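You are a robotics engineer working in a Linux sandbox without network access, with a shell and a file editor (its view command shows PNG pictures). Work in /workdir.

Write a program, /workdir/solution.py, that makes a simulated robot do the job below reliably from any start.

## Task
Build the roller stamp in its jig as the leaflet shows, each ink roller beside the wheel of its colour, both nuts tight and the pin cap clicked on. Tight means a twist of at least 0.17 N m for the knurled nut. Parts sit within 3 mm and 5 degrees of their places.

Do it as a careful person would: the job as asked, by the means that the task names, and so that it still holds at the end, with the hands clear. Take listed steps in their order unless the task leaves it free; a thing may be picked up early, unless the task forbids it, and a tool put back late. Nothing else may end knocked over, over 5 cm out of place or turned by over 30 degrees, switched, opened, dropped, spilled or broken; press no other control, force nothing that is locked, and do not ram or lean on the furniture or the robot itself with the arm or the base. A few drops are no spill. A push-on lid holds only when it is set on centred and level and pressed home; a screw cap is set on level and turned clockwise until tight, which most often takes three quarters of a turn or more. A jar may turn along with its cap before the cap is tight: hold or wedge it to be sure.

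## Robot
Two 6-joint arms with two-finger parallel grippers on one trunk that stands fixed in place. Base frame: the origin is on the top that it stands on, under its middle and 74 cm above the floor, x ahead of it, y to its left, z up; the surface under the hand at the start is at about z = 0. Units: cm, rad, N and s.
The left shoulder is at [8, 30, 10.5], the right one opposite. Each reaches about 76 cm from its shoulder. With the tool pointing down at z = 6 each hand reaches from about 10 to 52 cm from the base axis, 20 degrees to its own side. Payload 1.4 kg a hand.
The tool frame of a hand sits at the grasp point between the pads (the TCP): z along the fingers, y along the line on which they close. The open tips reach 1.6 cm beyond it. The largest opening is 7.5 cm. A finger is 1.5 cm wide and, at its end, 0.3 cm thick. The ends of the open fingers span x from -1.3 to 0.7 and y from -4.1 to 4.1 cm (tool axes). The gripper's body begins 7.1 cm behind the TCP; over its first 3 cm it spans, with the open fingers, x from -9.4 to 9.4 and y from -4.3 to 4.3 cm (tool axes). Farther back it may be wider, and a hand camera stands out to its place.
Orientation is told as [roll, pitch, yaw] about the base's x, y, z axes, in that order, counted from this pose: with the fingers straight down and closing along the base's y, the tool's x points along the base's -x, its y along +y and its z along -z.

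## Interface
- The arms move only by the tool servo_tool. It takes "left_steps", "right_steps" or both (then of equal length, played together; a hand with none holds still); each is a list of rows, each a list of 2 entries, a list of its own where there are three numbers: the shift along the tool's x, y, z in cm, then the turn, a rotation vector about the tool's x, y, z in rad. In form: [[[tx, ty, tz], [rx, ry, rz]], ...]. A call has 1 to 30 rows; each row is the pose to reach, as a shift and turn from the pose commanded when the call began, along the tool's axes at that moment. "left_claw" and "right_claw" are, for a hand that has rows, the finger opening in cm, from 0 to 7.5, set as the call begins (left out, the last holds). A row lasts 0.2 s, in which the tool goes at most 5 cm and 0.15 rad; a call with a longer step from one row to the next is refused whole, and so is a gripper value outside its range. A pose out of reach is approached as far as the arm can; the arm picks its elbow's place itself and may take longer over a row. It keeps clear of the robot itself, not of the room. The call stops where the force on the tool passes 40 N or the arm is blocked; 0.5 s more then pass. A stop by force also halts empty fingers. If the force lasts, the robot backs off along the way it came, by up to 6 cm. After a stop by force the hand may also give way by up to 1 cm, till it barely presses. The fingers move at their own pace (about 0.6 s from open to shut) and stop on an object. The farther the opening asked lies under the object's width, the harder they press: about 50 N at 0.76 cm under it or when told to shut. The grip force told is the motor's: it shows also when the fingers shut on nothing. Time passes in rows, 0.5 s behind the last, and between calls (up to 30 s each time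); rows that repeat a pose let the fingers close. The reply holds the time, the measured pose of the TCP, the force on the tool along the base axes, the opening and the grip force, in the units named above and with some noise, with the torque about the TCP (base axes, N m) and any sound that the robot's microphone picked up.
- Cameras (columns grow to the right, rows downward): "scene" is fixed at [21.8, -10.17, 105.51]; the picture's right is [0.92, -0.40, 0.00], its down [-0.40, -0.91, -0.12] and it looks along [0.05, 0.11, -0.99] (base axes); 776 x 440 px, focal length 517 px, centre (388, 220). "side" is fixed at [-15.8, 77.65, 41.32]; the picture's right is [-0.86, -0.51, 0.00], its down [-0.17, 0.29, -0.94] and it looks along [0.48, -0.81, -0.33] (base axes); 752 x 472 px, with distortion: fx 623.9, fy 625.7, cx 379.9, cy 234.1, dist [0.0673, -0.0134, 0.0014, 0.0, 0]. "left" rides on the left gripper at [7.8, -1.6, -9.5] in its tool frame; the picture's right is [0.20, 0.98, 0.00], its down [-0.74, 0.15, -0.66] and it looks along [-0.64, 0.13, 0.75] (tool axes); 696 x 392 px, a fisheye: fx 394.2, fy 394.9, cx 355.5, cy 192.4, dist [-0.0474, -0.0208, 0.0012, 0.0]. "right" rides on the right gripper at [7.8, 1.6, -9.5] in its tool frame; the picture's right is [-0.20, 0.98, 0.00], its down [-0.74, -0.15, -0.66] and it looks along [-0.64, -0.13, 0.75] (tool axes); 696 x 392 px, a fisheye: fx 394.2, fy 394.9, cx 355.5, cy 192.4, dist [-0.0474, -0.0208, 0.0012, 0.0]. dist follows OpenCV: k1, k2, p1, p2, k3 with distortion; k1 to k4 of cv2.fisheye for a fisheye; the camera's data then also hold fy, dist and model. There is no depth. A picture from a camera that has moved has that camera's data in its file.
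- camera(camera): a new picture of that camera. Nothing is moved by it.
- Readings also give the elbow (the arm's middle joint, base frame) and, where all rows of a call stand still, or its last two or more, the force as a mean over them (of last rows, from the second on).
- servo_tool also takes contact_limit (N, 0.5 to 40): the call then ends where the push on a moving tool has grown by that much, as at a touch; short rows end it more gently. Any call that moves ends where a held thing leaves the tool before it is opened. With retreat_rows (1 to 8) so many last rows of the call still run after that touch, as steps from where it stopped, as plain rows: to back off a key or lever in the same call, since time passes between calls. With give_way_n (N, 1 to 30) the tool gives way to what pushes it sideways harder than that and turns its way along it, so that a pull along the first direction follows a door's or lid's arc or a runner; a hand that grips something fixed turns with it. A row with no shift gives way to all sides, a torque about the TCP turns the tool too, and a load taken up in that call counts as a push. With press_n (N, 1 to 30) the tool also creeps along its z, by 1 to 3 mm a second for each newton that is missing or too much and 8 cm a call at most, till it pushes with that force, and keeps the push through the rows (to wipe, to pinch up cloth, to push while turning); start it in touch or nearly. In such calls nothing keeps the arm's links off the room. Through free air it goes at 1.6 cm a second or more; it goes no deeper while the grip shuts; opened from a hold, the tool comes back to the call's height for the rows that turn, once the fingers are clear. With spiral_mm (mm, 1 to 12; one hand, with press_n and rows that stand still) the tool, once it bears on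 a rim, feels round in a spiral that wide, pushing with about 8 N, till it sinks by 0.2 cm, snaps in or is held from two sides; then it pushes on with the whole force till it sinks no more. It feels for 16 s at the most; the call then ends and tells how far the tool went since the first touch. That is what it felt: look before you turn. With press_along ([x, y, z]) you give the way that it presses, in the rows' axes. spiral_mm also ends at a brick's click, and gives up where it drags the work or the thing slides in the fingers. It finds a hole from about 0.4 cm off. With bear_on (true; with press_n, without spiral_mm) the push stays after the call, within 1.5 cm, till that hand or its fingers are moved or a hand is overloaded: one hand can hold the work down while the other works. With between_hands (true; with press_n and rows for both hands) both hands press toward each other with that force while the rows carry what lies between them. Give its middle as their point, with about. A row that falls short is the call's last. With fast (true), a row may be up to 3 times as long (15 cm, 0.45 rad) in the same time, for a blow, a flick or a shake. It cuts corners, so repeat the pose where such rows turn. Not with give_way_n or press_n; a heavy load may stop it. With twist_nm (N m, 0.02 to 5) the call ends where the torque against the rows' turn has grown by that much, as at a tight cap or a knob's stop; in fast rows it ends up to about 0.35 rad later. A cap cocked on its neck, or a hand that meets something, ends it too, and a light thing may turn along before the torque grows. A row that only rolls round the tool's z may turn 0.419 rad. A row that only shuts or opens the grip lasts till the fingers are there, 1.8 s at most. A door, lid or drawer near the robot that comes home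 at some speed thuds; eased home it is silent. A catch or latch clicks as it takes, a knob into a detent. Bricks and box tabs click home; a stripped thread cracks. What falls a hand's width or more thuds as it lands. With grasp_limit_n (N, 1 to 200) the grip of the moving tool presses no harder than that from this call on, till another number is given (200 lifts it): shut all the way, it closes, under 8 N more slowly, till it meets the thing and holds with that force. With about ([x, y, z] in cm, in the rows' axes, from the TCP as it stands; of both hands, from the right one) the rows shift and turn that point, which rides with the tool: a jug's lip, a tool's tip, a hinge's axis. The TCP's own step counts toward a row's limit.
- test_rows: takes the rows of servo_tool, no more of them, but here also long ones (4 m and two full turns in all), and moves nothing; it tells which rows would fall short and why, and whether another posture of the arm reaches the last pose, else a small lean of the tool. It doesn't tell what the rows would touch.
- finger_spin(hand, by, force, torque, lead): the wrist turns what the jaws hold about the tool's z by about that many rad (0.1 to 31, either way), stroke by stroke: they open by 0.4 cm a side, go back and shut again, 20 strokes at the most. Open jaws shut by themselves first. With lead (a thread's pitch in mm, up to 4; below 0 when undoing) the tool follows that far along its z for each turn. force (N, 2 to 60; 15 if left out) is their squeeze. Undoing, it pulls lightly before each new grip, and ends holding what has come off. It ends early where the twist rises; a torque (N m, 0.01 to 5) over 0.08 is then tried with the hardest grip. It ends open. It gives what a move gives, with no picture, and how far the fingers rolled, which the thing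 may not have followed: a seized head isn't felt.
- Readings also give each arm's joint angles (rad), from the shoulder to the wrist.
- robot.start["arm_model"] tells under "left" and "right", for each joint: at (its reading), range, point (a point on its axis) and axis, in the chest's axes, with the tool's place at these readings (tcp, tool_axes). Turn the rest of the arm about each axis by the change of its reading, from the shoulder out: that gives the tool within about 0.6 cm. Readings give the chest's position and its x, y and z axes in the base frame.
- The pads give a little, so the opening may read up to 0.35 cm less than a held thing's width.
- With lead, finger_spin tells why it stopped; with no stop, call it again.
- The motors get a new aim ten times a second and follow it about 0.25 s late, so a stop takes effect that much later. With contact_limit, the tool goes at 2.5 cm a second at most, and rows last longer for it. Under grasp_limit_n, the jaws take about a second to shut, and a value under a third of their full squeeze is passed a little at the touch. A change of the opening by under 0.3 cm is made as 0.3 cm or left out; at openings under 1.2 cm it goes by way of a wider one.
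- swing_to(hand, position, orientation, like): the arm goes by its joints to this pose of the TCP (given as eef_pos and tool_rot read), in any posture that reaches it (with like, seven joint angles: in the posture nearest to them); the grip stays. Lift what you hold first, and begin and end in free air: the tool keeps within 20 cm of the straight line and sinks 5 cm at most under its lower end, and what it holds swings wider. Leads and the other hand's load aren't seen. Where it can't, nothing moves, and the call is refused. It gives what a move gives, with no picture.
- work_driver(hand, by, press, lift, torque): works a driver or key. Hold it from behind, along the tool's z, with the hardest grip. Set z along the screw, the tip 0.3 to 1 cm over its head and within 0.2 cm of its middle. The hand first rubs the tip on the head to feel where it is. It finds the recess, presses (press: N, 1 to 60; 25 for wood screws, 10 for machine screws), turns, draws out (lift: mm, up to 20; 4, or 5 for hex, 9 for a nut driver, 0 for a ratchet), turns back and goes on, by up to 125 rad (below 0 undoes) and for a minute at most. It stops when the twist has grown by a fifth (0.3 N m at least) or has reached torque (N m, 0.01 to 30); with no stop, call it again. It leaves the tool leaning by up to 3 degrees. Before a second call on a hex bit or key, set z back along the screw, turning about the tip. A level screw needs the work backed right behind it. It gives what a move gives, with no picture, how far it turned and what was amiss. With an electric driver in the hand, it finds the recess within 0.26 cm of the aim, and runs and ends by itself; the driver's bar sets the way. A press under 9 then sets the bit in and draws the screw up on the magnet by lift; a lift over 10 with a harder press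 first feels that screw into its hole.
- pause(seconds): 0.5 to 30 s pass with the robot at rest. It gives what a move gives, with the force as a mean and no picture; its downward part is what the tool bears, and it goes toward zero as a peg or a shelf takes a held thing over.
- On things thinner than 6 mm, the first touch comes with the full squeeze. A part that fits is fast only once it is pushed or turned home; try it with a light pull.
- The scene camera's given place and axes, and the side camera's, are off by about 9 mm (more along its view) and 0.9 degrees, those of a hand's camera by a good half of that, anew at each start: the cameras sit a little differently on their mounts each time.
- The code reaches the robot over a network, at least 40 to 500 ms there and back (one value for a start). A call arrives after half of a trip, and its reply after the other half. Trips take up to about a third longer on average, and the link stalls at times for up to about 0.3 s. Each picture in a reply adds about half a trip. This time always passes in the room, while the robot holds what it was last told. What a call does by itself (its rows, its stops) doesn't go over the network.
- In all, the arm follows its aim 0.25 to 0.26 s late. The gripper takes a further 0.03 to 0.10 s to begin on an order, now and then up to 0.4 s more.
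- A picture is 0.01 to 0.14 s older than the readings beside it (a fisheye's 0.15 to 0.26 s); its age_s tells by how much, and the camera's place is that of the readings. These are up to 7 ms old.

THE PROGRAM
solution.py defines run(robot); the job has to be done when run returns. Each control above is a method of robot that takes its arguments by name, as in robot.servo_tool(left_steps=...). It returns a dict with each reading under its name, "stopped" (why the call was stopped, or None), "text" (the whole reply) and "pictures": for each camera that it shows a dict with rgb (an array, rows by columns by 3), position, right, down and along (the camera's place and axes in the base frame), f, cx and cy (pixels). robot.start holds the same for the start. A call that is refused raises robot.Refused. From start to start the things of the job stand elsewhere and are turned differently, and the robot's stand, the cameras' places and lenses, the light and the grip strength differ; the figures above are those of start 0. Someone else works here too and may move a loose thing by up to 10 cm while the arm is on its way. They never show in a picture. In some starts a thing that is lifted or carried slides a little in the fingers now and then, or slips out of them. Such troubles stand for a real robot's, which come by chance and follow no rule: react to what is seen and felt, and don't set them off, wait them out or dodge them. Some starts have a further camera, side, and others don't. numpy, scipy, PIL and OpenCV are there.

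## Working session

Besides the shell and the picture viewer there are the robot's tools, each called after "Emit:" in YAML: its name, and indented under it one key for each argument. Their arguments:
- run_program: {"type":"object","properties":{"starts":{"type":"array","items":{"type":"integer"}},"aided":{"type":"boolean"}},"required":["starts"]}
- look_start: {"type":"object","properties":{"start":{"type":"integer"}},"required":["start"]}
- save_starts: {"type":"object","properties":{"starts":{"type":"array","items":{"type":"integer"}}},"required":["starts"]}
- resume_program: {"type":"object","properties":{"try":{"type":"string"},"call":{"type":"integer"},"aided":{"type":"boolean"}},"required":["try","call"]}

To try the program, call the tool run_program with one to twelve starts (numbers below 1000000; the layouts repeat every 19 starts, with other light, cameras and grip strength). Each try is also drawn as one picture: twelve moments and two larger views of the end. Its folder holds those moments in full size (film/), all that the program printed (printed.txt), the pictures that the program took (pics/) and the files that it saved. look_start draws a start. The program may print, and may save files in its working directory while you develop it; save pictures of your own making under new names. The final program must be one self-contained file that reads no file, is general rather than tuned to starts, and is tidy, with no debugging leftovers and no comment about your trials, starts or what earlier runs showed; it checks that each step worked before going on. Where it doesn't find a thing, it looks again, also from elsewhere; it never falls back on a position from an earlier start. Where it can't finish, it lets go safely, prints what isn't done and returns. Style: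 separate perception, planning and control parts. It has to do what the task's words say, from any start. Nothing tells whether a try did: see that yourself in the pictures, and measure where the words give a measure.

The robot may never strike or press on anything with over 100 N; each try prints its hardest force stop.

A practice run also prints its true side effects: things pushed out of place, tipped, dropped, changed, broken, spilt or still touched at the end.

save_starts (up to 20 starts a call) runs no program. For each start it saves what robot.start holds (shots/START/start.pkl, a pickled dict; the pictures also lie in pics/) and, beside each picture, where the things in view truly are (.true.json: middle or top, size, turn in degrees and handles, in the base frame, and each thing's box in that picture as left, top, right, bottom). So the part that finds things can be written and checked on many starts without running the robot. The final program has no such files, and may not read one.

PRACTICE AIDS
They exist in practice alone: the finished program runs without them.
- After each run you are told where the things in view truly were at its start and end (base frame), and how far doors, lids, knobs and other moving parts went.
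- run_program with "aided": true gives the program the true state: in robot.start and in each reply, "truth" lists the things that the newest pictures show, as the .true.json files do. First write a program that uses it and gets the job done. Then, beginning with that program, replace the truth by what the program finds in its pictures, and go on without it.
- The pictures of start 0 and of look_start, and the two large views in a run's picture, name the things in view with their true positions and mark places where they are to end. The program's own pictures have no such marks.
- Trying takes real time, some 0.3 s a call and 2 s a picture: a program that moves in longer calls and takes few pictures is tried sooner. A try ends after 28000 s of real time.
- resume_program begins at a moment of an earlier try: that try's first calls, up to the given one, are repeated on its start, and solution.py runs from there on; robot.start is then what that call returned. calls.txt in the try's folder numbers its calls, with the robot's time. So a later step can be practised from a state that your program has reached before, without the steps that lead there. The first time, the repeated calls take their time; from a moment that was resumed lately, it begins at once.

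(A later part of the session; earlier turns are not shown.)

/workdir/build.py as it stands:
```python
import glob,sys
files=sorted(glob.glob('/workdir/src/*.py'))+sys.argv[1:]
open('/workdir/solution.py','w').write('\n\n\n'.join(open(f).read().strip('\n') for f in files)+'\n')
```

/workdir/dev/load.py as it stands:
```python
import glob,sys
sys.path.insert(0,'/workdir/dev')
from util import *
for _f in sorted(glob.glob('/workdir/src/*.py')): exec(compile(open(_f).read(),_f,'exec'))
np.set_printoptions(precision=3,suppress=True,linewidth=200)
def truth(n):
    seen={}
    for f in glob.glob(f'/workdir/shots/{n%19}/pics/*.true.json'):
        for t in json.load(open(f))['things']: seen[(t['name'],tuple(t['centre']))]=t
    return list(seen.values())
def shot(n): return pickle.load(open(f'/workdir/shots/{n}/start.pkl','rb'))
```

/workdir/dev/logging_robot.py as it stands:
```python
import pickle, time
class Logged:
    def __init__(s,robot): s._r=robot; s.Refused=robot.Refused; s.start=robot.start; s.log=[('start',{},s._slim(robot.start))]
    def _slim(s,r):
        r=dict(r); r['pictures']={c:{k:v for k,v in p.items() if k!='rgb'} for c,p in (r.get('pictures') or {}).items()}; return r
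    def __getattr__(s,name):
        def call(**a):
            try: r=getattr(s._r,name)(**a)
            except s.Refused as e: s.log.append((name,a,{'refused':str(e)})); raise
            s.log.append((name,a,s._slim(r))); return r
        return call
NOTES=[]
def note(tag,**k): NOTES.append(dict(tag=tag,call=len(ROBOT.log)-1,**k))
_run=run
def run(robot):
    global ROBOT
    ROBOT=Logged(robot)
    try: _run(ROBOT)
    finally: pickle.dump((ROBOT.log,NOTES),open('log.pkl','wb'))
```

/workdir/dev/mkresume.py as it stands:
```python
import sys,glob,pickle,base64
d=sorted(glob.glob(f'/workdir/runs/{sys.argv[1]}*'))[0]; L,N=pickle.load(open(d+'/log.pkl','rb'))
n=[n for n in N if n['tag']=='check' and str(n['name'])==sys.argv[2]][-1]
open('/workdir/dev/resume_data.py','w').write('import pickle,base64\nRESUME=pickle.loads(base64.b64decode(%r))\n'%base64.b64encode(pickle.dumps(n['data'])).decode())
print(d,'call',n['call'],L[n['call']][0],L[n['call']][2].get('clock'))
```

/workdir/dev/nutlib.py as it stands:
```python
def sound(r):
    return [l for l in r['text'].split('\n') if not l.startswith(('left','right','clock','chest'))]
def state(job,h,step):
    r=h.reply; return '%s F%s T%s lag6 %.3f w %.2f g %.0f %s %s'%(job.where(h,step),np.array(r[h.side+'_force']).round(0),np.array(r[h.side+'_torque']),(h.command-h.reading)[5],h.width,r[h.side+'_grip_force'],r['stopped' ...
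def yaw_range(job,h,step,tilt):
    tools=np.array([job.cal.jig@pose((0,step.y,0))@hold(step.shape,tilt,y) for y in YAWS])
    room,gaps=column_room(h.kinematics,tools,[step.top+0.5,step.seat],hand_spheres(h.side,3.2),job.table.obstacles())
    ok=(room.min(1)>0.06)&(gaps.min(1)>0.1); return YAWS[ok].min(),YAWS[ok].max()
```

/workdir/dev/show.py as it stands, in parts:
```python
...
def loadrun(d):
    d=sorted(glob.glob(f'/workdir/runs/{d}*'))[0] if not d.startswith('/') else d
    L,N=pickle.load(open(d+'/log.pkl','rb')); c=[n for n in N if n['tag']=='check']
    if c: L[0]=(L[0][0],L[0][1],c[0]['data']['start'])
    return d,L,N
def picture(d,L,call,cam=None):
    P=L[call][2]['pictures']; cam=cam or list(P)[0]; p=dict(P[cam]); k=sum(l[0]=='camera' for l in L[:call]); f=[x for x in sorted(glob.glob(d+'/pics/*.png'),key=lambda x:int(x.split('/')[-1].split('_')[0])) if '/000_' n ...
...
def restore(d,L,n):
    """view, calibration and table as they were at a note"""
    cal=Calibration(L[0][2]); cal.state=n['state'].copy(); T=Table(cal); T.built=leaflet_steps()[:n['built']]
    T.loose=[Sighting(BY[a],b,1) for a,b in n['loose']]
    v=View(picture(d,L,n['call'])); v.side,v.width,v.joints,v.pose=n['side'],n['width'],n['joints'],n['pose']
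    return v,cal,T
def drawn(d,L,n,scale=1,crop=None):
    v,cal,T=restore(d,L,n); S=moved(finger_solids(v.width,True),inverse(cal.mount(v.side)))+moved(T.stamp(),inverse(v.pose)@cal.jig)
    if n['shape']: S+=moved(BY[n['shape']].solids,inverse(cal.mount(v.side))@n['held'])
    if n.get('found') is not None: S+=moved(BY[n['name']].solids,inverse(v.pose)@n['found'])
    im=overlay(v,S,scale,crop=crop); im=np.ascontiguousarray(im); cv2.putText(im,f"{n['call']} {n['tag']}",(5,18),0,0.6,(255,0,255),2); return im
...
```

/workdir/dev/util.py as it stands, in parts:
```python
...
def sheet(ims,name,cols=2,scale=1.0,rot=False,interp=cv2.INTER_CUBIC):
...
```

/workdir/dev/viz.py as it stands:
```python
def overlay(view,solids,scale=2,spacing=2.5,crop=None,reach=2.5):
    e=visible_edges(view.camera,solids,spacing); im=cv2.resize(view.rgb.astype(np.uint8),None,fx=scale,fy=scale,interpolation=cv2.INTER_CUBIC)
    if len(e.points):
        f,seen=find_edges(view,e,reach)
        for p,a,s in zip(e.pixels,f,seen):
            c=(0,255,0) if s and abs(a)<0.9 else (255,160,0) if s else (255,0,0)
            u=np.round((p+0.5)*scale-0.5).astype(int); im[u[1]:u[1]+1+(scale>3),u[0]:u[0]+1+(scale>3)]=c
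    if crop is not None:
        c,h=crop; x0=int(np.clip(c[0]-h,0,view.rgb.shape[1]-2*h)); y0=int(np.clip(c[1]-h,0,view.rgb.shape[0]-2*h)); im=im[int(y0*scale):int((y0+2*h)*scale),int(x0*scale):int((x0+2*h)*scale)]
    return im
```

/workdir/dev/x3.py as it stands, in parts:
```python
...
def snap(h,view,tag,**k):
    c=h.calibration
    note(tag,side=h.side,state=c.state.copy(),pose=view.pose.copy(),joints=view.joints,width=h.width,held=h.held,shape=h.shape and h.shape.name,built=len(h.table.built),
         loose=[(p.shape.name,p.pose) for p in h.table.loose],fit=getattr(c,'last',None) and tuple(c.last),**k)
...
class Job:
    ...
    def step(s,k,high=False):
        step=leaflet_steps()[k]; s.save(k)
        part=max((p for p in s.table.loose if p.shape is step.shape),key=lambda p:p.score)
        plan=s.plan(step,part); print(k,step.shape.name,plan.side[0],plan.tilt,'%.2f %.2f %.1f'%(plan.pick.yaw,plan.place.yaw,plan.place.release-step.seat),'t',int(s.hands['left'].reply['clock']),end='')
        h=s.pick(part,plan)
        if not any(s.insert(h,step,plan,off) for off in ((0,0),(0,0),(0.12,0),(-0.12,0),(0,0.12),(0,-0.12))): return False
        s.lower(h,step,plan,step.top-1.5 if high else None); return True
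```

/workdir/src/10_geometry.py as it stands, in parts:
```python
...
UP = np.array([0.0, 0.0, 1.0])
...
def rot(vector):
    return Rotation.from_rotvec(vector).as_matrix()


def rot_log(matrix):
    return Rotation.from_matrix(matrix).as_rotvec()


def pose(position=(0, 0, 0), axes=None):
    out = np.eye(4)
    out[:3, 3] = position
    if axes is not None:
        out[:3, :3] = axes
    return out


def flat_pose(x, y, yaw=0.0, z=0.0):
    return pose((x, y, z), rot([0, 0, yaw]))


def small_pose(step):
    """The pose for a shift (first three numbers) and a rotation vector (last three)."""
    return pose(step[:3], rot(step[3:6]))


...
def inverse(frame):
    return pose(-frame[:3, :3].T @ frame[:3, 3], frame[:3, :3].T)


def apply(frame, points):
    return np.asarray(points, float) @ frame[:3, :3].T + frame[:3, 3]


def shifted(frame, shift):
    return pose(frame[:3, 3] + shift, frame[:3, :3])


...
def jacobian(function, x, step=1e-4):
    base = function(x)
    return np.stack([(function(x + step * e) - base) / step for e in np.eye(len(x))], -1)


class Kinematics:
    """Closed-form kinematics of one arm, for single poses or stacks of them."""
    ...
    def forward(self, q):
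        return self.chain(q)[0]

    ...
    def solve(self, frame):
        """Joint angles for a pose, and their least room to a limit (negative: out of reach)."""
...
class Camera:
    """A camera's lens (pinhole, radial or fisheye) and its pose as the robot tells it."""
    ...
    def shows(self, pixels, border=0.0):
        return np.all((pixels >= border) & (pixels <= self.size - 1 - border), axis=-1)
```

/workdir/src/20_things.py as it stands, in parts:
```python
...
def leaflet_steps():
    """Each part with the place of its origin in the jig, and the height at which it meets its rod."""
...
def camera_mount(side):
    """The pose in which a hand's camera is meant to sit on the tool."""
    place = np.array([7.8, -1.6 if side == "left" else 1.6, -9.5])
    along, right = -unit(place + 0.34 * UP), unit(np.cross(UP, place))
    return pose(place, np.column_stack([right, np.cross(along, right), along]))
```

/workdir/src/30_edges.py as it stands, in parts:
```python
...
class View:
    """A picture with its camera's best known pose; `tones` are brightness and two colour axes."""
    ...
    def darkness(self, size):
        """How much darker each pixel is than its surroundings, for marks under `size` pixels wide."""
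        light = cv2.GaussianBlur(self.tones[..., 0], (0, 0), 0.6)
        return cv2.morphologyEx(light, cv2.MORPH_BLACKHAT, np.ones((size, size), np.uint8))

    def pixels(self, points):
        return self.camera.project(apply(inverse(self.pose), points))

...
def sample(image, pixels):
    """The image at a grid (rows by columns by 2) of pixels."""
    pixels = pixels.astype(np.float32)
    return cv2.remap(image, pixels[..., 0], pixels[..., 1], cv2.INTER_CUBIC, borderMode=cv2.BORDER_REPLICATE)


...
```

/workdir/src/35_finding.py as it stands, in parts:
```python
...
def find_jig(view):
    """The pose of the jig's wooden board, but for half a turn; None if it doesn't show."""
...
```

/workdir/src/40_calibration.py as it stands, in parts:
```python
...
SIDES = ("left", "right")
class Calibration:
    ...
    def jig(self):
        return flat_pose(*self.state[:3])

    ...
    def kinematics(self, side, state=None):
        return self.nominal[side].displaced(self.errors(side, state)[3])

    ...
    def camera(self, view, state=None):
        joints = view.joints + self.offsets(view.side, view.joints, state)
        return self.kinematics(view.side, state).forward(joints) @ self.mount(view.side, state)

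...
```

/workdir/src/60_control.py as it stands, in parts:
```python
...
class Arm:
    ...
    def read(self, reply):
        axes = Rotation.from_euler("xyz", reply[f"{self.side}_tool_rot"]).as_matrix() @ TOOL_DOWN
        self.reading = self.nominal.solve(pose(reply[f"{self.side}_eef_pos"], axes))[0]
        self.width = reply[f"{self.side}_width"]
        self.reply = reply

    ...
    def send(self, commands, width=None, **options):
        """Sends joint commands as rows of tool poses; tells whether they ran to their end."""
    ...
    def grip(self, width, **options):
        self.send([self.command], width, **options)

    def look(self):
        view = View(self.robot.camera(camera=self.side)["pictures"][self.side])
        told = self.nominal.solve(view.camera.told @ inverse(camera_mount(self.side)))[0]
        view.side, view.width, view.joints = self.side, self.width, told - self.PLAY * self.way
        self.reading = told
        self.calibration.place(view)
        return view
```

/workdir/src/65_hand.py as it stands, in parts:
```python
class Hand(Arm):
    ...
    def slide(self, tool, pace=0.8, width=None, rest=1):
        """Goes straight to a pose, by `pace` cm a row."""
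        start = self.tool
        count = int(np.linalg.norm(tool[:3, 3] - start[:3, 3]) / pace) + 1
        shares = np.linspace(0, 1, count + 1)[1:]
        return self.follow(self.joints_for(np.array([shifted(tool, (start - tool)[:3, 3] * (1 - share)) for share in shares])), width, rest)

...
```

```bash
cd /workdir && python3 - <<'E'
exec(open('/workdir/dev/show.py').read().split("if __name__")[0])
d,L,N=loadrun('013_start15'); k=Kinematics(L[0][2],'right')
def J(q):
    T=k.forward(q); return jacobian(lambda x:np.r_[(k.forward(x)[:3,3]-T[:3,3])/100,rot_log(k.forward(x)[:3,:3]@T[:3,:3].T)],q)
for n in N:
    if n['tag']=='cap' and 'command' in n:
        r=L[n['call']-1][2]; q=n['reading']; w=np.r_[r['right_mean force'] if 'right_mean force' in r else r['right_force'],r['right_torque']]
        print(n['command']-q,-J(q).T@w,w[:3])
print(q); print(J(q)[:3])
ns=[n for n in N if n['tag'] in('nut','cap')]
sheet([drawn(d,L,n,2.5,((350,140),80)) for n in ns[:3]+ns[5:7]+ns[-3:]],'/tmp/a.png',4)
E
```

```text
[ 0.009 -0.038  0.026 -0.023  0.015  0.015] [ 0.478  1.051  2.723  2.243 -0.145  0.194] [6.37 6.26 3.56]
[ 0.008 -0.037  0.025 -0.027  0.015  0.015] [ 0.318  1.13   2.766  2.224 -0.079  0.196] [6.05 6.35 3.65]
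[ 0.008 -0.037  0.026 -0.028  0.014  0.015] [ 0.271  0.867  2.517  2.077 -0.062  0.169] [5.81 6.25 3.09]
[ 0.008 -0.03   0.024 -0.026  0.014  0.014] [ 0.252  1.485  2.9    2.077 -0.042  0.182] [5.57 5.94 4.46]
[ 0.007 -0.023  0.026 -0.027  0.013  0.013] [ 0.523  1.907  3.084  1.981 -0.14   0.17 ] [5.6  5.12 5.43]
[ 0.008 -0.014  0.026 -0.028  0.013  0.013] [ 0.255  2.34   3.2    1.833 -0.001  0.16 ] [4.58 4.63 6.29]
[ 0.008 -0.003  0.03  -0.03   0.013  0.013] [ 0.336  2.89   3.529  1.825 -0.066  0.176] [4.41 4.15 7.51]
[ 0.007  0.007  0.035 -0.035  0.011  0.011] [ 0.372  3.478  3.663  1.592 -0.01   0.143] [3.59 2.94 8.75]
[ 0.008  0.016  0.042 -0.042  0.011  0.011] [ 0.359  4.197  3.977  1.447 -0.027  0.113] [ 2.87  2.17 10.43]
[ 0.887  0.399  1.312  0.933  1.442 -0.274]
[[-0.356  0.023 -0.13  -0.146  0.132 -0.041]
 [ 0.277  0.029 -0.16  -0.18  -0.102  0.016]
 [ 0.    -0.431 -0.328 -0.077 -0.008 -0.001]]
```

View /tmp/a.png

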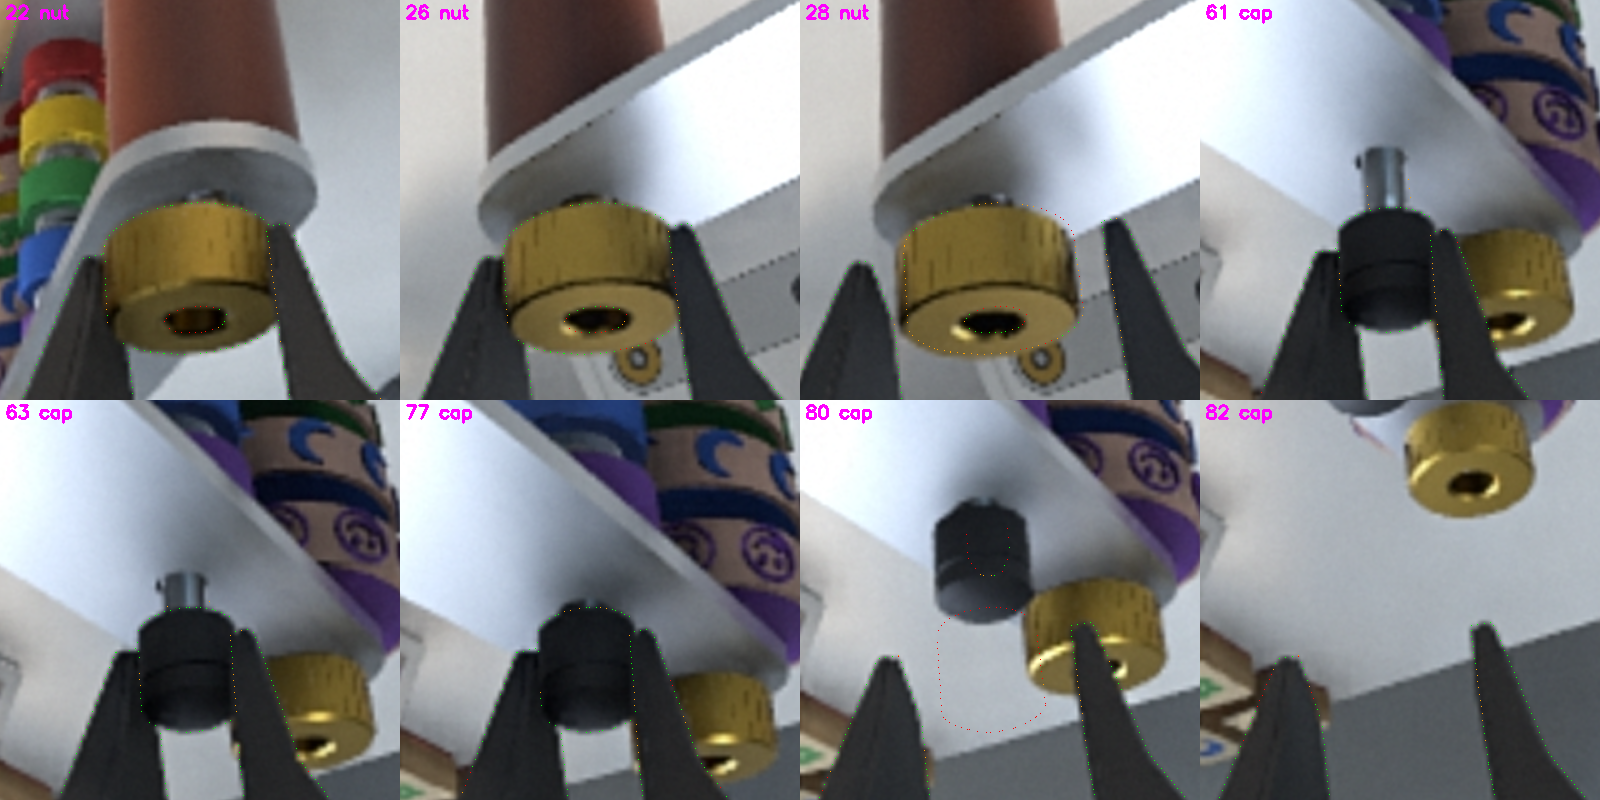

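```bash
cd /workdir && python3 - <<'E'
exec(open('/workdir/dev/show.py').read().split("if __name__")[0])
d,L,N=loadrun('013_start15')
for i in range(58,83):
    n,a,r=L[i]
    if n=='servo_tool': print(i,len(a['right_steps']),np.ravel(a['right_steps'][-1]),r['right_eef_pos'],r['right_force'],r['right_width'],r['clock'],r['stopped'])
E
```

```text
58 2 [ 0.887 -0.968  1.612 -0.052  0.056 -0.013] [34.5, 5.26, 15.86] [-5.9, -5.4, -4.2] 1.32 1397.7 None
59 4 [-0.629  0.967 -0.941  0.052 -0.054  0.014] [33.69, 5.62, 15.4] [5.2, 5.4, 3.5] 1.32 1399.3 None
60 4 [ 0.159 -0.034  0.348 -0.001 -0.001 -0.   ] [33.76, 5.73, 15.1] [6.3, 6.5, 3.6] 1.32 1400.9 None
62 4 [ 0.147  0.014  0.279 -0.     0.001 -0.   ] [33.69, 5.66, 14.74] [7.3, 7.0, 2.8] 1.32 1402.9 None
64 4 [ 0.141  0.011  0.274 -0.     0.    -0.   ] [33.68, 5.62, 14.47] [5.9, 6.9, 3.6] 1.32 1404.9 None
66 4 [ 0.184  0.013  0.363 -0.     0.    -0.   ] [33.67, 5.62, 14.3] [5.6, 5.8, 3.4] 1.32 1406.9 None
68 4 [ 0.184  0.013  0.363 -0.     0.    -0.   ] [33.65, 5.63, 14.28] [5.9, 5.8, 5.2] 1.32 1409.0 None
70 4 [ 0.183  0.012  0.362 -0.     0.    -0.   ] [33.63, 5.63, 14.25] [4.5, 4.5, 6.2] 1.32 1411.0 None
72 4 [ 0.271  0.016  0.541 -0.     0.    -0.   ] [33.62, 5.62, 14.23] [3.7, 3.8, 8.3] 1.32 1413.0 None
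74 4 [ 0.271  0.016  0.54  -0.     0.    -0.   ] [33.6, 5.63, 14.2] [3.5, 2.7, 8.9] 1.3 1415.0 None
76 4 [ 0.27   0.016  0.539 -0.     0.    -0.   ] [33.65, 5.64, 14.14] [2.7, 3.3, 10.7] 1.3 1417.0 None
78 3 [-1.333 -0.069 -2.687  0.     0.    -0.   ] [33.65, 5.63, 15.84] [-4.1, -5.6, -4.4] 1.3 1418.9 None
79 1 [0. 0. 0. 0. 0. 0.] [33.68, 5.58, 15.88] [-0.2, 0.3, -0.8] 2.42 1420.5 None
81 8 [-1.738 -0.23  -3.323  0.003  0.006  0.008] [33.68, 5.53, 19.78] [-5.6, -6.6, -5.0] 2.42 1423.3 None
```

```bash
cd /workdir && python3 - <<'E'
exec(open('/workdir/dev/show.py').read().split("if __name__")[0])
d,L,N=loadrun('013_start15'); k=Kinematics(L[0][2],'right')
n=[n for n in N if n['tag']=='check'][-1]; T=k.forward(n['data']['hands']['right']['command'])
for i in range(n['call']+1,83):
    name,a,r=L[i]
    if name=='servo_tool': T=T@small_pose(np.ravel(a['right_steps'][-1]))
    if name=='servo_tool':
        q=np.delete(r['right_joint angles'],2); c=k.solve(T)[0]; print(i,q,c,c-q)
    else:
        p=r['pictures']['right']; print('   cam',k.solve(Camera(dict(p,rgb=np.zeros((2,2,3)))).told@inverse(camera_mount('right')))[0]-q)
# free-air fit of the reported force
d,L,N=loadrun('010_start15'); A=[];B=[];A2=[];B2=[]
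for n in N:
    if n['tag']!='check': continue
    r=L[n['call']][2]
    for s in SIDES:
        if s+'_force' not in r: continue
        k=Kinematics(L[0][2],s); q=np.delete(r[s+'_joint angles'],2); lag=n['data']['hands'][s]['command']-q
        if np.linalg.norm(r[s+'_force'])<3: continue
        T=k.forward(q); J=jacobian(lambda x:np.r_[(k.forward(x)[:3,3]-T[:3,3])/100,rot_log(k.forward(x)[:3,:3]@T[:3,:3].T)],q)
        A.append(-np.linalg.pinv(J[:3]).T*lag); B.append(r[s+'_force']); A2.append(-np.linalg.pinv(J[3:]).T*lag); B2.append(r[s+'_torque'])
for a,b in((A,B),(A2,B2)):
    a=np.vstack(a); b=np.ravel(b); x=np.linalg.lstsq(a,b,rcond=None)[0]; print(len(b),x,np.std(b),np.std(a@x-b))
E
```

```text
60 [ 0.888  0.464  1.168  1.063  1.44  -0.279] [ 0.894  0.428  1.19   1.041  1.453 -0.264] [ 0.006 -0.036  0.022 -0.022  0.013  0.015]
   cam [-0.003  0.002 -0.004  0.001 -0.002 -0.   ]
62 [ 0.888  0.463  1.183  1.054  1.44  -0.279] [ 0.894  0.426  1.205  1.028  1.453 -0.264] [ 0.006 -0.037  0.022 -0.026  0.013  0.015]
   cam [-0.002  0.    -0.002  0.    -0.002 -0.   ]
64 [ 0.888  0.459  1.199  1.04   1.44  -0.279] [ 0.894  0.424  1.22   1.015  1.453 -0.264] [ 0.006 -0.035  0.021 -0.025  0.013  0.015]
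   cam [-0.002  0.002 -0.004  0.003 -0.001  0.   ]
66 [ 0.89   0.452  1.218  1.025  1.442 -0.279] [ 0.894  0.422  1.24   0.998  1.453 -0.264] [ 0.004 -0.03   0.022 -0.027  0.011  0.015]
   cam [-0.004  0.    -0.002 -0.001 -0.003  0.001]
68 [ 0.89   0.442  1.236  1.007  1.442 -0.278] [ 0.895  0.42   1.259  0.981  1.453 -0.264] [ 0.005 -0.022  0.023 -0.026  0.011  0.014]
   cam [-0.003  0.001 -0.003  0.001 -0.002  0.001]
70 [ 0.89   0.433  1.253  0.991  1.442 -0.278] [ 0.895  0.419  1.277  0.965  1.453 -0.264] [ 0.005 -0.014  0.024 -0.026  0.011  0.014]
   cam [-0.003 -0.001 -0.001  0.001 -0.002  0.001]
72 [ 0.89   0.419  1.278  0.969  1.443 -0.278] [ 0.895  0.417  1.304  0.94   1.453 -0.264] [ 0.005 -0.002  0.026 -0.029  0.01   0.014]
   cam [-0.003  0.001 -0.004  0.001 -0.003  0.001]
74 [ 0.89   0.408  1.297  0.951  1.443 -0.276] [ 0.895  0.416  1.329  0.916  1.453 -0.264] [ 0.005  0.008  0.032 -0.035  0.01   0.012]
   cam [-0.002  0.    -0.002 -0.    -0.001  0.002]
76 [ 0.89   0.4    1.312  0.934  1.443 -0.274] [ 0.895  0.415  1.354  0.891  1.453 -0.263] [ 0.005  0.015  0.042 -0.043  0.01   0.011]
   cam [-0.003 -0.001  0.    -0.001 -0.001  0.   ]
78 [ 0.89   0.401  1.244  0.991  1.443 -0.276] [ 0.894  0.425  1.221  1.015  1.453 -0.264] [ 0.004  0.024 -0.023  0.024  0.01   0.012]
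79 [ 0.888  0.401  1.244  0.993  1.442 -0.276] [ 0.894  0.425  1.221  1.015  1.453 -0.264] [ 0.006  0.024 -0.023  0.022  0.011  0.012]
   cam [-0.003  0.001 -0.002  0.001 -0.002  0.   ]
81 [ 0.888  0.45   1.011  1.18   1.443 -0.276] [ 0.892  0.479  0.985  1.202  1.457 -0.259] [ 0.004  0.029 -0.026  0.022  0.014  0.017]
   cam [-0.003  0.002 -0.003  0.002 -0.002  0.   ]
51 [ 51.781 -49.635  73.238 -64.66   17.987 -30.278] 3.3584520701617895 1.0252641897222445
51 [-2.642  5.146 -5.471 -0.352  3.399  7.202] 0.07143608462710713 0.028505744141701764
```

```bash
cd /workdir && cat > dev/r7.py <<'E'
KP=np.array([60,60,60,40,10,10.])
def run(robot):
    job=Job(robot); h=job.hands['right']; h.read(robot.start); step=leaflet_steps()[18]
    aim=lambda z:job.cal.jig@flat_pose(0,step.y,1.2217,z)@inverse(h.held)
    h.slide(aim(step.seat),0.3,rest=2); print(state(job,h,step)); base=h.command.copy(); q=h.joints
    slope=jacobian(lambda x:(h.kinematics.forward(x)@h.held)[:3,3]/100,q)
    for f in (4,8,12,16,20,25,30,35):
        c=base-slope[2]*f/KP; h.send([*np.linspace(h.command,c,4)[1:],c,c]); print(f,state(job,h,step),h.joints-q,[k for k in h.reply if not k.startswith(('left','right','chest'))]); v=h.look(); snap(h,v,'cap')
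        if h.reply['stopped']: break
    h.send(np.linspace(h.command,base,8)[1:]); print(state(job,h,step),h.joints-q)
    h.grip(2.4); v=h.look(); snap(h,v,'cap'); h.shape=None
    h.slide(shifted(h.tool,UP*3)); v=h.look(); snap(h,v,'cap')
E
python3 dev/mkresume.py 013_start15 cap && python3 build.py dev/x3.py dev/resume_data.py dev/nutlib.py dev/r7.py dev/logging_robot.py; sed -n '736p' runs/013_start15/calls.txt
```

```text
/workdir/runs/013_start15 call 59 servo_tool 1399.3
736 1399.3 s servo_tool
```

Emit:
resume_program:
  try: "runs/013_start15"
  call: 736

```text
start 15: the program ran to its end; ended at 1424 s after 20 calls; force stops 0; side effects: none; picture: runs/014_start15/film.png
truly, at the start (base frame, cm): red picture wheel middle [23.0, 14.5, 0.6], turned -114.0 degrees; red ink roller middle [27.7, -23.9, 1.0], turned -59.0 degrees; yellow picture wheel middle [38.0, 21.1, 0.6], turned -112.0 degrees; spacer ring middle [20.2, -12.3, 0.4], turned -88.0 degrees; yellow ink roller middle [38.0, -22.2, 1.0], turned -4.0 degrees; green picture wheel middle [27.4, 27.6, 0.6], turned -3.0 degrees; spacer ring middle [16.7, -7.7, 0.4], turned -169.0 degrees; green ink roller middle [38.0, -13.9, 1.0], turned 85.0 degrees; blue picture wheel middle [38.5, 31.8, 0.6], turned -8.0 degrees; spacer ring middle [19.3, 0.5, 0.4], turned 107.0 degrees; blue ink roller middle [7.8, -3.4, 1.0], turned 110.0 degrees; purple picture wheel middle [17.1, 27.5, 0.6], turned 99.0 degrees; spacer ring middle [26.4, -3.1, 0.4], turned -86.0 degrees; purple ink roller middle [30.0, -13.1, 1.0], turned -163.0 degrees; wooden grip middle [45.1, -22.3, 4.8], turned 8.0 degrees; side plate middle [44.0, 7.0, 1.3], turned -90.0 degrees
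truly, at the end (base frame, cm): red picture wheel middle [34.1, 9.3, 2.5], turned -27.0 degrees; red ink roller middle [34.1, 5.5, 2.5], turned 71.0 degrees; yellow picture wheel middle [34.1, 9.2, 4.4], turned -113.0 degrees; yellow ink roller middle [34.1, 5.6, 4.4], turned 67.0 degrees; green picture wheel middle [34.0, 9.2, 6.3], turned 88.0 degrees; green ink roller middle [34.1, 5.6, 6.3], turned 104.0 degrees; blue picture wheel middle [34.0, 9.2, 8.2], turned -28.0 degrees; blue ink roller middle [34.1, 5.6, 8.2], turned 47.0 degrees; purple picture wheel middle [34.0, 9.3, 10.1], turned 139.0 degrees; purple ink roller middle [34.1, 5.6, 10.1], turned 163.0 degrees; wooden grip middle [34.1, -3.2, 6.4], turned 37.0 degrees; side plate middle [34.1, 3.1, 11.2], turned -90.0 degrees; knurled nut middle [34.1, 9.3, 12.2], turned -114.0 degrees; knurled nut middle [34.1, -3.2, 12.8], turned 117.0 degrees; pin cap middle [34.1, 5.6, 12.3], turned 16.0 degrees; roller frame middle [34.1, 3.0, 6.8], turned -90.0 degrees
[-0.11 -0.05 -0.74] F[4. 6. 2.] T[-0.11  0.   -0.09] lag6 -0.015 w 1.32 g 59  
4 [-0.13 -0.03 -0.83] F[4. 6. 7.] T[-0.08  0.04 -0.07] lag6 -0.015 w 1.32 g 59   [ 0.  0.  0. -0.  0. -0.] ['stopped', 'text', 'clock', 'pictures']
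8 [-0.14  0.   -0.93] F[ 1.  3. 11.] T[-0.12  0.05 -0.09] lag6 -0.014 w 1.32 g 59   [ 0.  0.  0. -0. -0. -0.] ['stopped', 'text', 'clock', 'pictures']
12 [-0.15  0.01 -1.04] F[-0.  1. 14.] T[-0.04  0.03 -0.05] lag6 -0.014 w 1.32 g 59   [ 0.   -0.    0.01 -0.01 -0.   -0.  ] ['stopped', 'text', 'clock', 'pictures']
16 [-0.14 -0.03 -1.21] F[-1.  1. 20.] T[ 0.    0.05 -0.02] lag6 -0.014 w 1.32 g 59  ['heard: snap'] [-0.   -0.    0.02 -0.02 -0.   -0.  ] ['stopped', 'text', 'clock', 'heard', 'pictures']
20 [-0.25 -0.1  -1.49] F[-2. -1. 24.] T[-0.01  0.    0.01] lag6 -0.014 w 1.32 g 60   [-0.   -0.    0.03 -0.02 -0.01 -0.  ] ['stopped', 'text', 'clock', 'pictures']
25 [-0.26 -0.08 -2.03] F[-1. -3. 29.] T[0.09 0.02 0.04] lag6 -0.014 w 1.30 g 59   [-0.    0.01  0.04 -0.03 -0.01 -0.  ] ['stopped', 'text', 'clock', 'pictures']
30 [-0.19  0.16 -1.  ] F[-1. -0.  3.] T[-0.1   0.    0.02] lag6 0.000 w 1.30 g 59 stopped in row 5 (right hand): the arm was blocked; the commanded pose is now the measured one ['stops so far: 1', 'stopped in row 5 (right hand): the arm was blocked; the commanded pose is now the measured one'] [-0.   -0.01  0.03 -0.03 -0.02 -0.  ] ['stopped', 'text', 'clock', 'stops so far', 'stopped in row 5 (right hand)', 'pictures']
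[-0.12  0.11 -0.89] F[-2. -2. -1.] T[ 0.    0.01 -0.04] lag6 -0.011 w 1.30 g 59  ['stops so far: 1'] [-0.   -0.01  0.03 -0.03 -0.01 -0.  ]
```

```bash
cd /workdir && python3 - <<'E'
exec(open('/workdir/dev/show.py').read().split("if __name__")[0])
d,L,N=loadrun('010_start15'); ims=[]
ns=[n for n in N if n['tag']=='jig']
for n in (ns[1],ns[7]):
    v,cal,T=restore(d,L,n)
    y,s=np.meshgrid(np.arange(26,-26,-0.075),np.arange(34,-4,-0.075))
    P=np.stack([0*y,y,s],-1)@rot([0,0.45,0]).T+[16.0,-2.1,0]
    im=sample(v.rgb,v.pixels(apply(cal.jig,P))).clip(0,255).astype(np.uint8); im=np.ascontiguousarray(im)
    for a in range(-25,26,5): cv2.putText(im,str(a),(int((26-a)/0.075)-6,500),0,0.35,(255,0,0)); cv2.line(im,(int((26-a)/0.075),480),(int((26-a)/0.075),488),(255,0,0))
    for a in range(0,34,5): cv2.putText(im,str(a),(10,int((34-a)/0.075)+3),0,0.35,(255,0,0)); cv2.line(im,(0,int((34-a)/0.075)),(8,int((34-a)/0.075)),(255,0,0))
    ims.append(im)
sheet(ims,'/tmp/a.png',2)
for n in range(19):
    tr=truth(n); pl=np.array([t['centre'] for t in tr if t['name']=='side plate'][0]); j=pl[:2]-[10,4]; P=np.array([t['centre'][:2] for t in tr])
    print(n,j,(P-j).min(0),(P-j).max(0),end='|')
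E
```

```text
0 [34.  3.] [-19.5 -27. ] [20.2 31.7]|1 [34.  3.] [-19.4 -31.1] [12.  23.5]|2 [34.  3.] [-23.2 -24. ] [10. 33.]|3 [34.  3.] [-21.7 -29. ] [10.  31.8]|4 [34.  3.] [-18.4 -31.2] [10.5 28. ]|5 [34.  3.] [-21.8 -35.8] [21.  33.3]|6 [34.  3.] [-19.5 -26.9] [13.3 32. ]|7 [34.  3.] [-16.8 -30.6] [13.9 31.7]|8 [29. -2.] [-23.3 -31.2] [12.6 28.2]|9 [34.  3.] [-22.8 -28.3] [12.2 26.8]|10 [34.  8.] [-26.6 -30.3] [11.5 29.8]|11 [34. 13.] [-23.1 -32.5] [12.9 33. ]|12 [34.  3.] [-22.1 -35.5] [16.9 30.8]|13 [34. 23.] [-20.8 -25.3] [12.2 27.3]|14 [34. -2.] [-24.4 -33.1] [14.9 31.4]|15 [34.  3.] [-26.2 -26.9] [11.1 28.8]|16 [34.  3.] [-22.6 -37. ] [11.9 31.3]|17 [29. -2.] [-27.3 -30.9] [12.6 30.7]|18 [34. 33.] [-20.6 -27.1] [22.8 32.4]|
```

View /tmp/a.png

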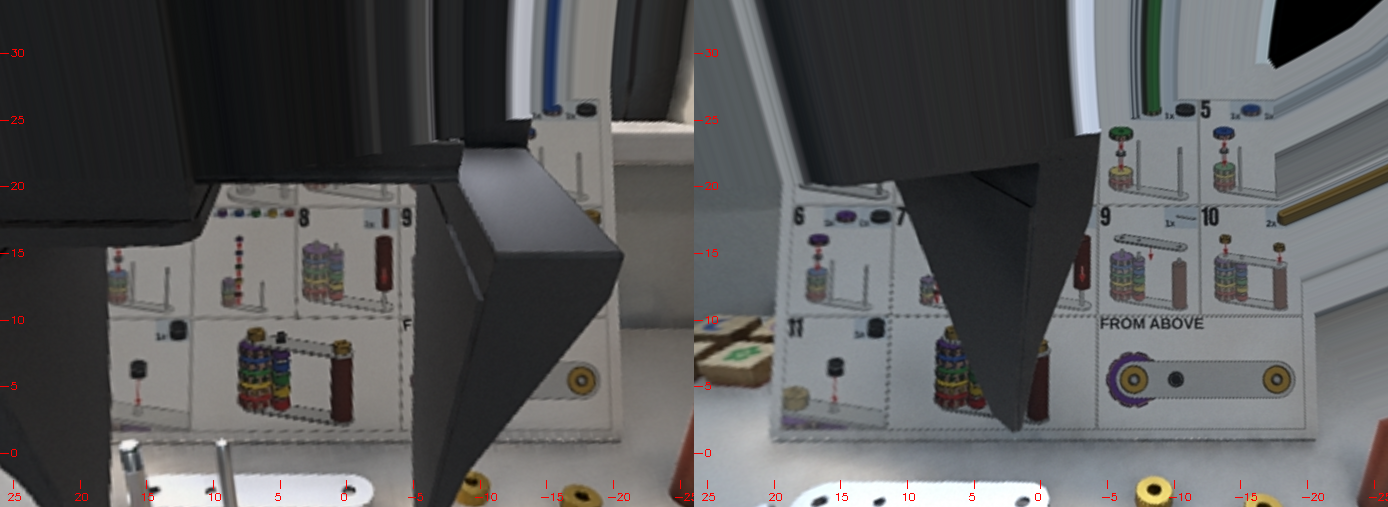

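```bash
cd /workdir && python3 - <<'E'
exec(open('/workdir/dev/show.py').read().split("if __name__")[0])
from scipy.optimize import differential_evolution
d,L,N=loadrun('010_start15'); V=[]
for n in [n for n in N if n['tag']=='jig']+[n for n in N if n['tag']=='hover'][9:15:2]:
    v,cal,T=restore(d,L,n); V.append((v,cal.jig,cv2.GaussianBlur(np.minimum(v.darkness(7),0.25)*(v.tones[...,0]>-0.8),(0,0),1.2)))
def pts(p):
    x,y,lean,cw,rh,s0,yaw=p; P=[]
    for r in range(4): P+=[(0,t*cw,s0+r*rh) for t in np.arange(-2.5,2.5,0.1)]
    for c in np.arange(-2.5,2.6): P+=[(0,c*cw,s0+t*rh) for t in np.arange(0 if c not in(-1.5,0.5) else 1,3,0.1)]
    return apply(flat_pose(x,y,yaw),np.array(P)@rot([0,lean,0]).T)
def f(p):
    P=pts(p); s=0
    for v,j,D in V:
        u=v.pixels(apply(j,P)); s+=(sample(D,u[None])[0]*v.camera.shows(u,2)).sum()
    return -s
r=differential_evolution(f,[(15,19),(-4,0),(0.3,0.7),(7.4,8.8),(7.8,9.4),(0.3,2),(-0.05,0.05)],popsize=20,maxiter=120,seed=1,tol=1e-4); print(r.x,r.fun)
E
```

```text
[15.998 -2.162  0.619  8.077  9.4    0.955  0.003] -181.91358947753906
```

```bash
cd /workdir && python3 - <<'E'
exec(open('/workdir/dev/show.py').read().split("if __name__")[0])
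from scipy.optimize import differential_evolution
d,L,N=loadrun('010_start15'); V=[]
for n in [n for n in N if n['tag']=='jig']+[n for n in N if n['tag']=='hover'][9:15:2]:
    v,cal,T=restore(d,L,n); V.append((v,cal.jig,cv2.GaussianBlur(np.minimum(v.darkness(7),0.25)*(v.tones[...,0]>-0.8),(0,0),1.2)))
def pts(p):
    x,y,lean,cw,rh,s0,yaw=p; P=[]
    for r in range(4): P+=[(0,t*cw,s0+r*rh) for t in np.arange(-2.5,2.5,0.1)]
    for c in np.arange(-2.5,2.6): P+=[(0,c*cw,s0+t*rh) for t in np.arange(0 if c not in(-1.5,0.5) else 1,3,0.1)]
    return apply(flat_pose(x,y,yaw),np.array(P)@rot([0,lean,0]).T)
def f(p):
    P=pts(p); s=0
    for v,j,D in V:
        u=v.pixels(apply(j,P)); s+=(sample(D,u[None])[0]*v.camera.shows(u,2)).sum()
    return -s
r=differential_evolution(f,[(15,19),(-4,0),(0.5,0.8),(7.4,8.8),(8.8,10.4),(0.3,2),(-0.05,0.05)],popsize=20,maxiter=120,seed=1,tol=1e-4); print(r.x,r.fun)
v,j,_=V[7]; y,s=np.meshgrid(np.arange(26,-26,-0.1),np.arange(38,-4,-0.1)); F=flat_pose(*r.x[:2],r.x[6])@pose((0,0,0),rot([0,r.x[2],0]))
ims=[sample(v.rgb,v.pixels(apply(j@F,np.stack([0*y,y,s],-1))))]
v=View(picture(d,L,7)); j=find_jig(v); ims.append(sample(v.rgb,v.pixels(apply(j@F,np.stack([0*y,y,s],-1)))))
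ims=[np.ascontiguousarray(i.clip(0,255).astype(np.uint8)) for i in ims]
for im in ims:
    for a in range(-25,26,5): cv2.putText(im,str(a),(int((26-a)/0.1)-6,415),0,0.35,(255,0,0))
    for a in range(0,38,5): cv2.putText(im,str(a),(4,int((38-a)/0.1)+3),0,0.35,(255,0,0))
sheet(ims,'/tmp/a.png',2)
E
```

```text
[16.089 -2.168  0.622  8.082  9.462  0.875  0.001] -183.43788146972656
```

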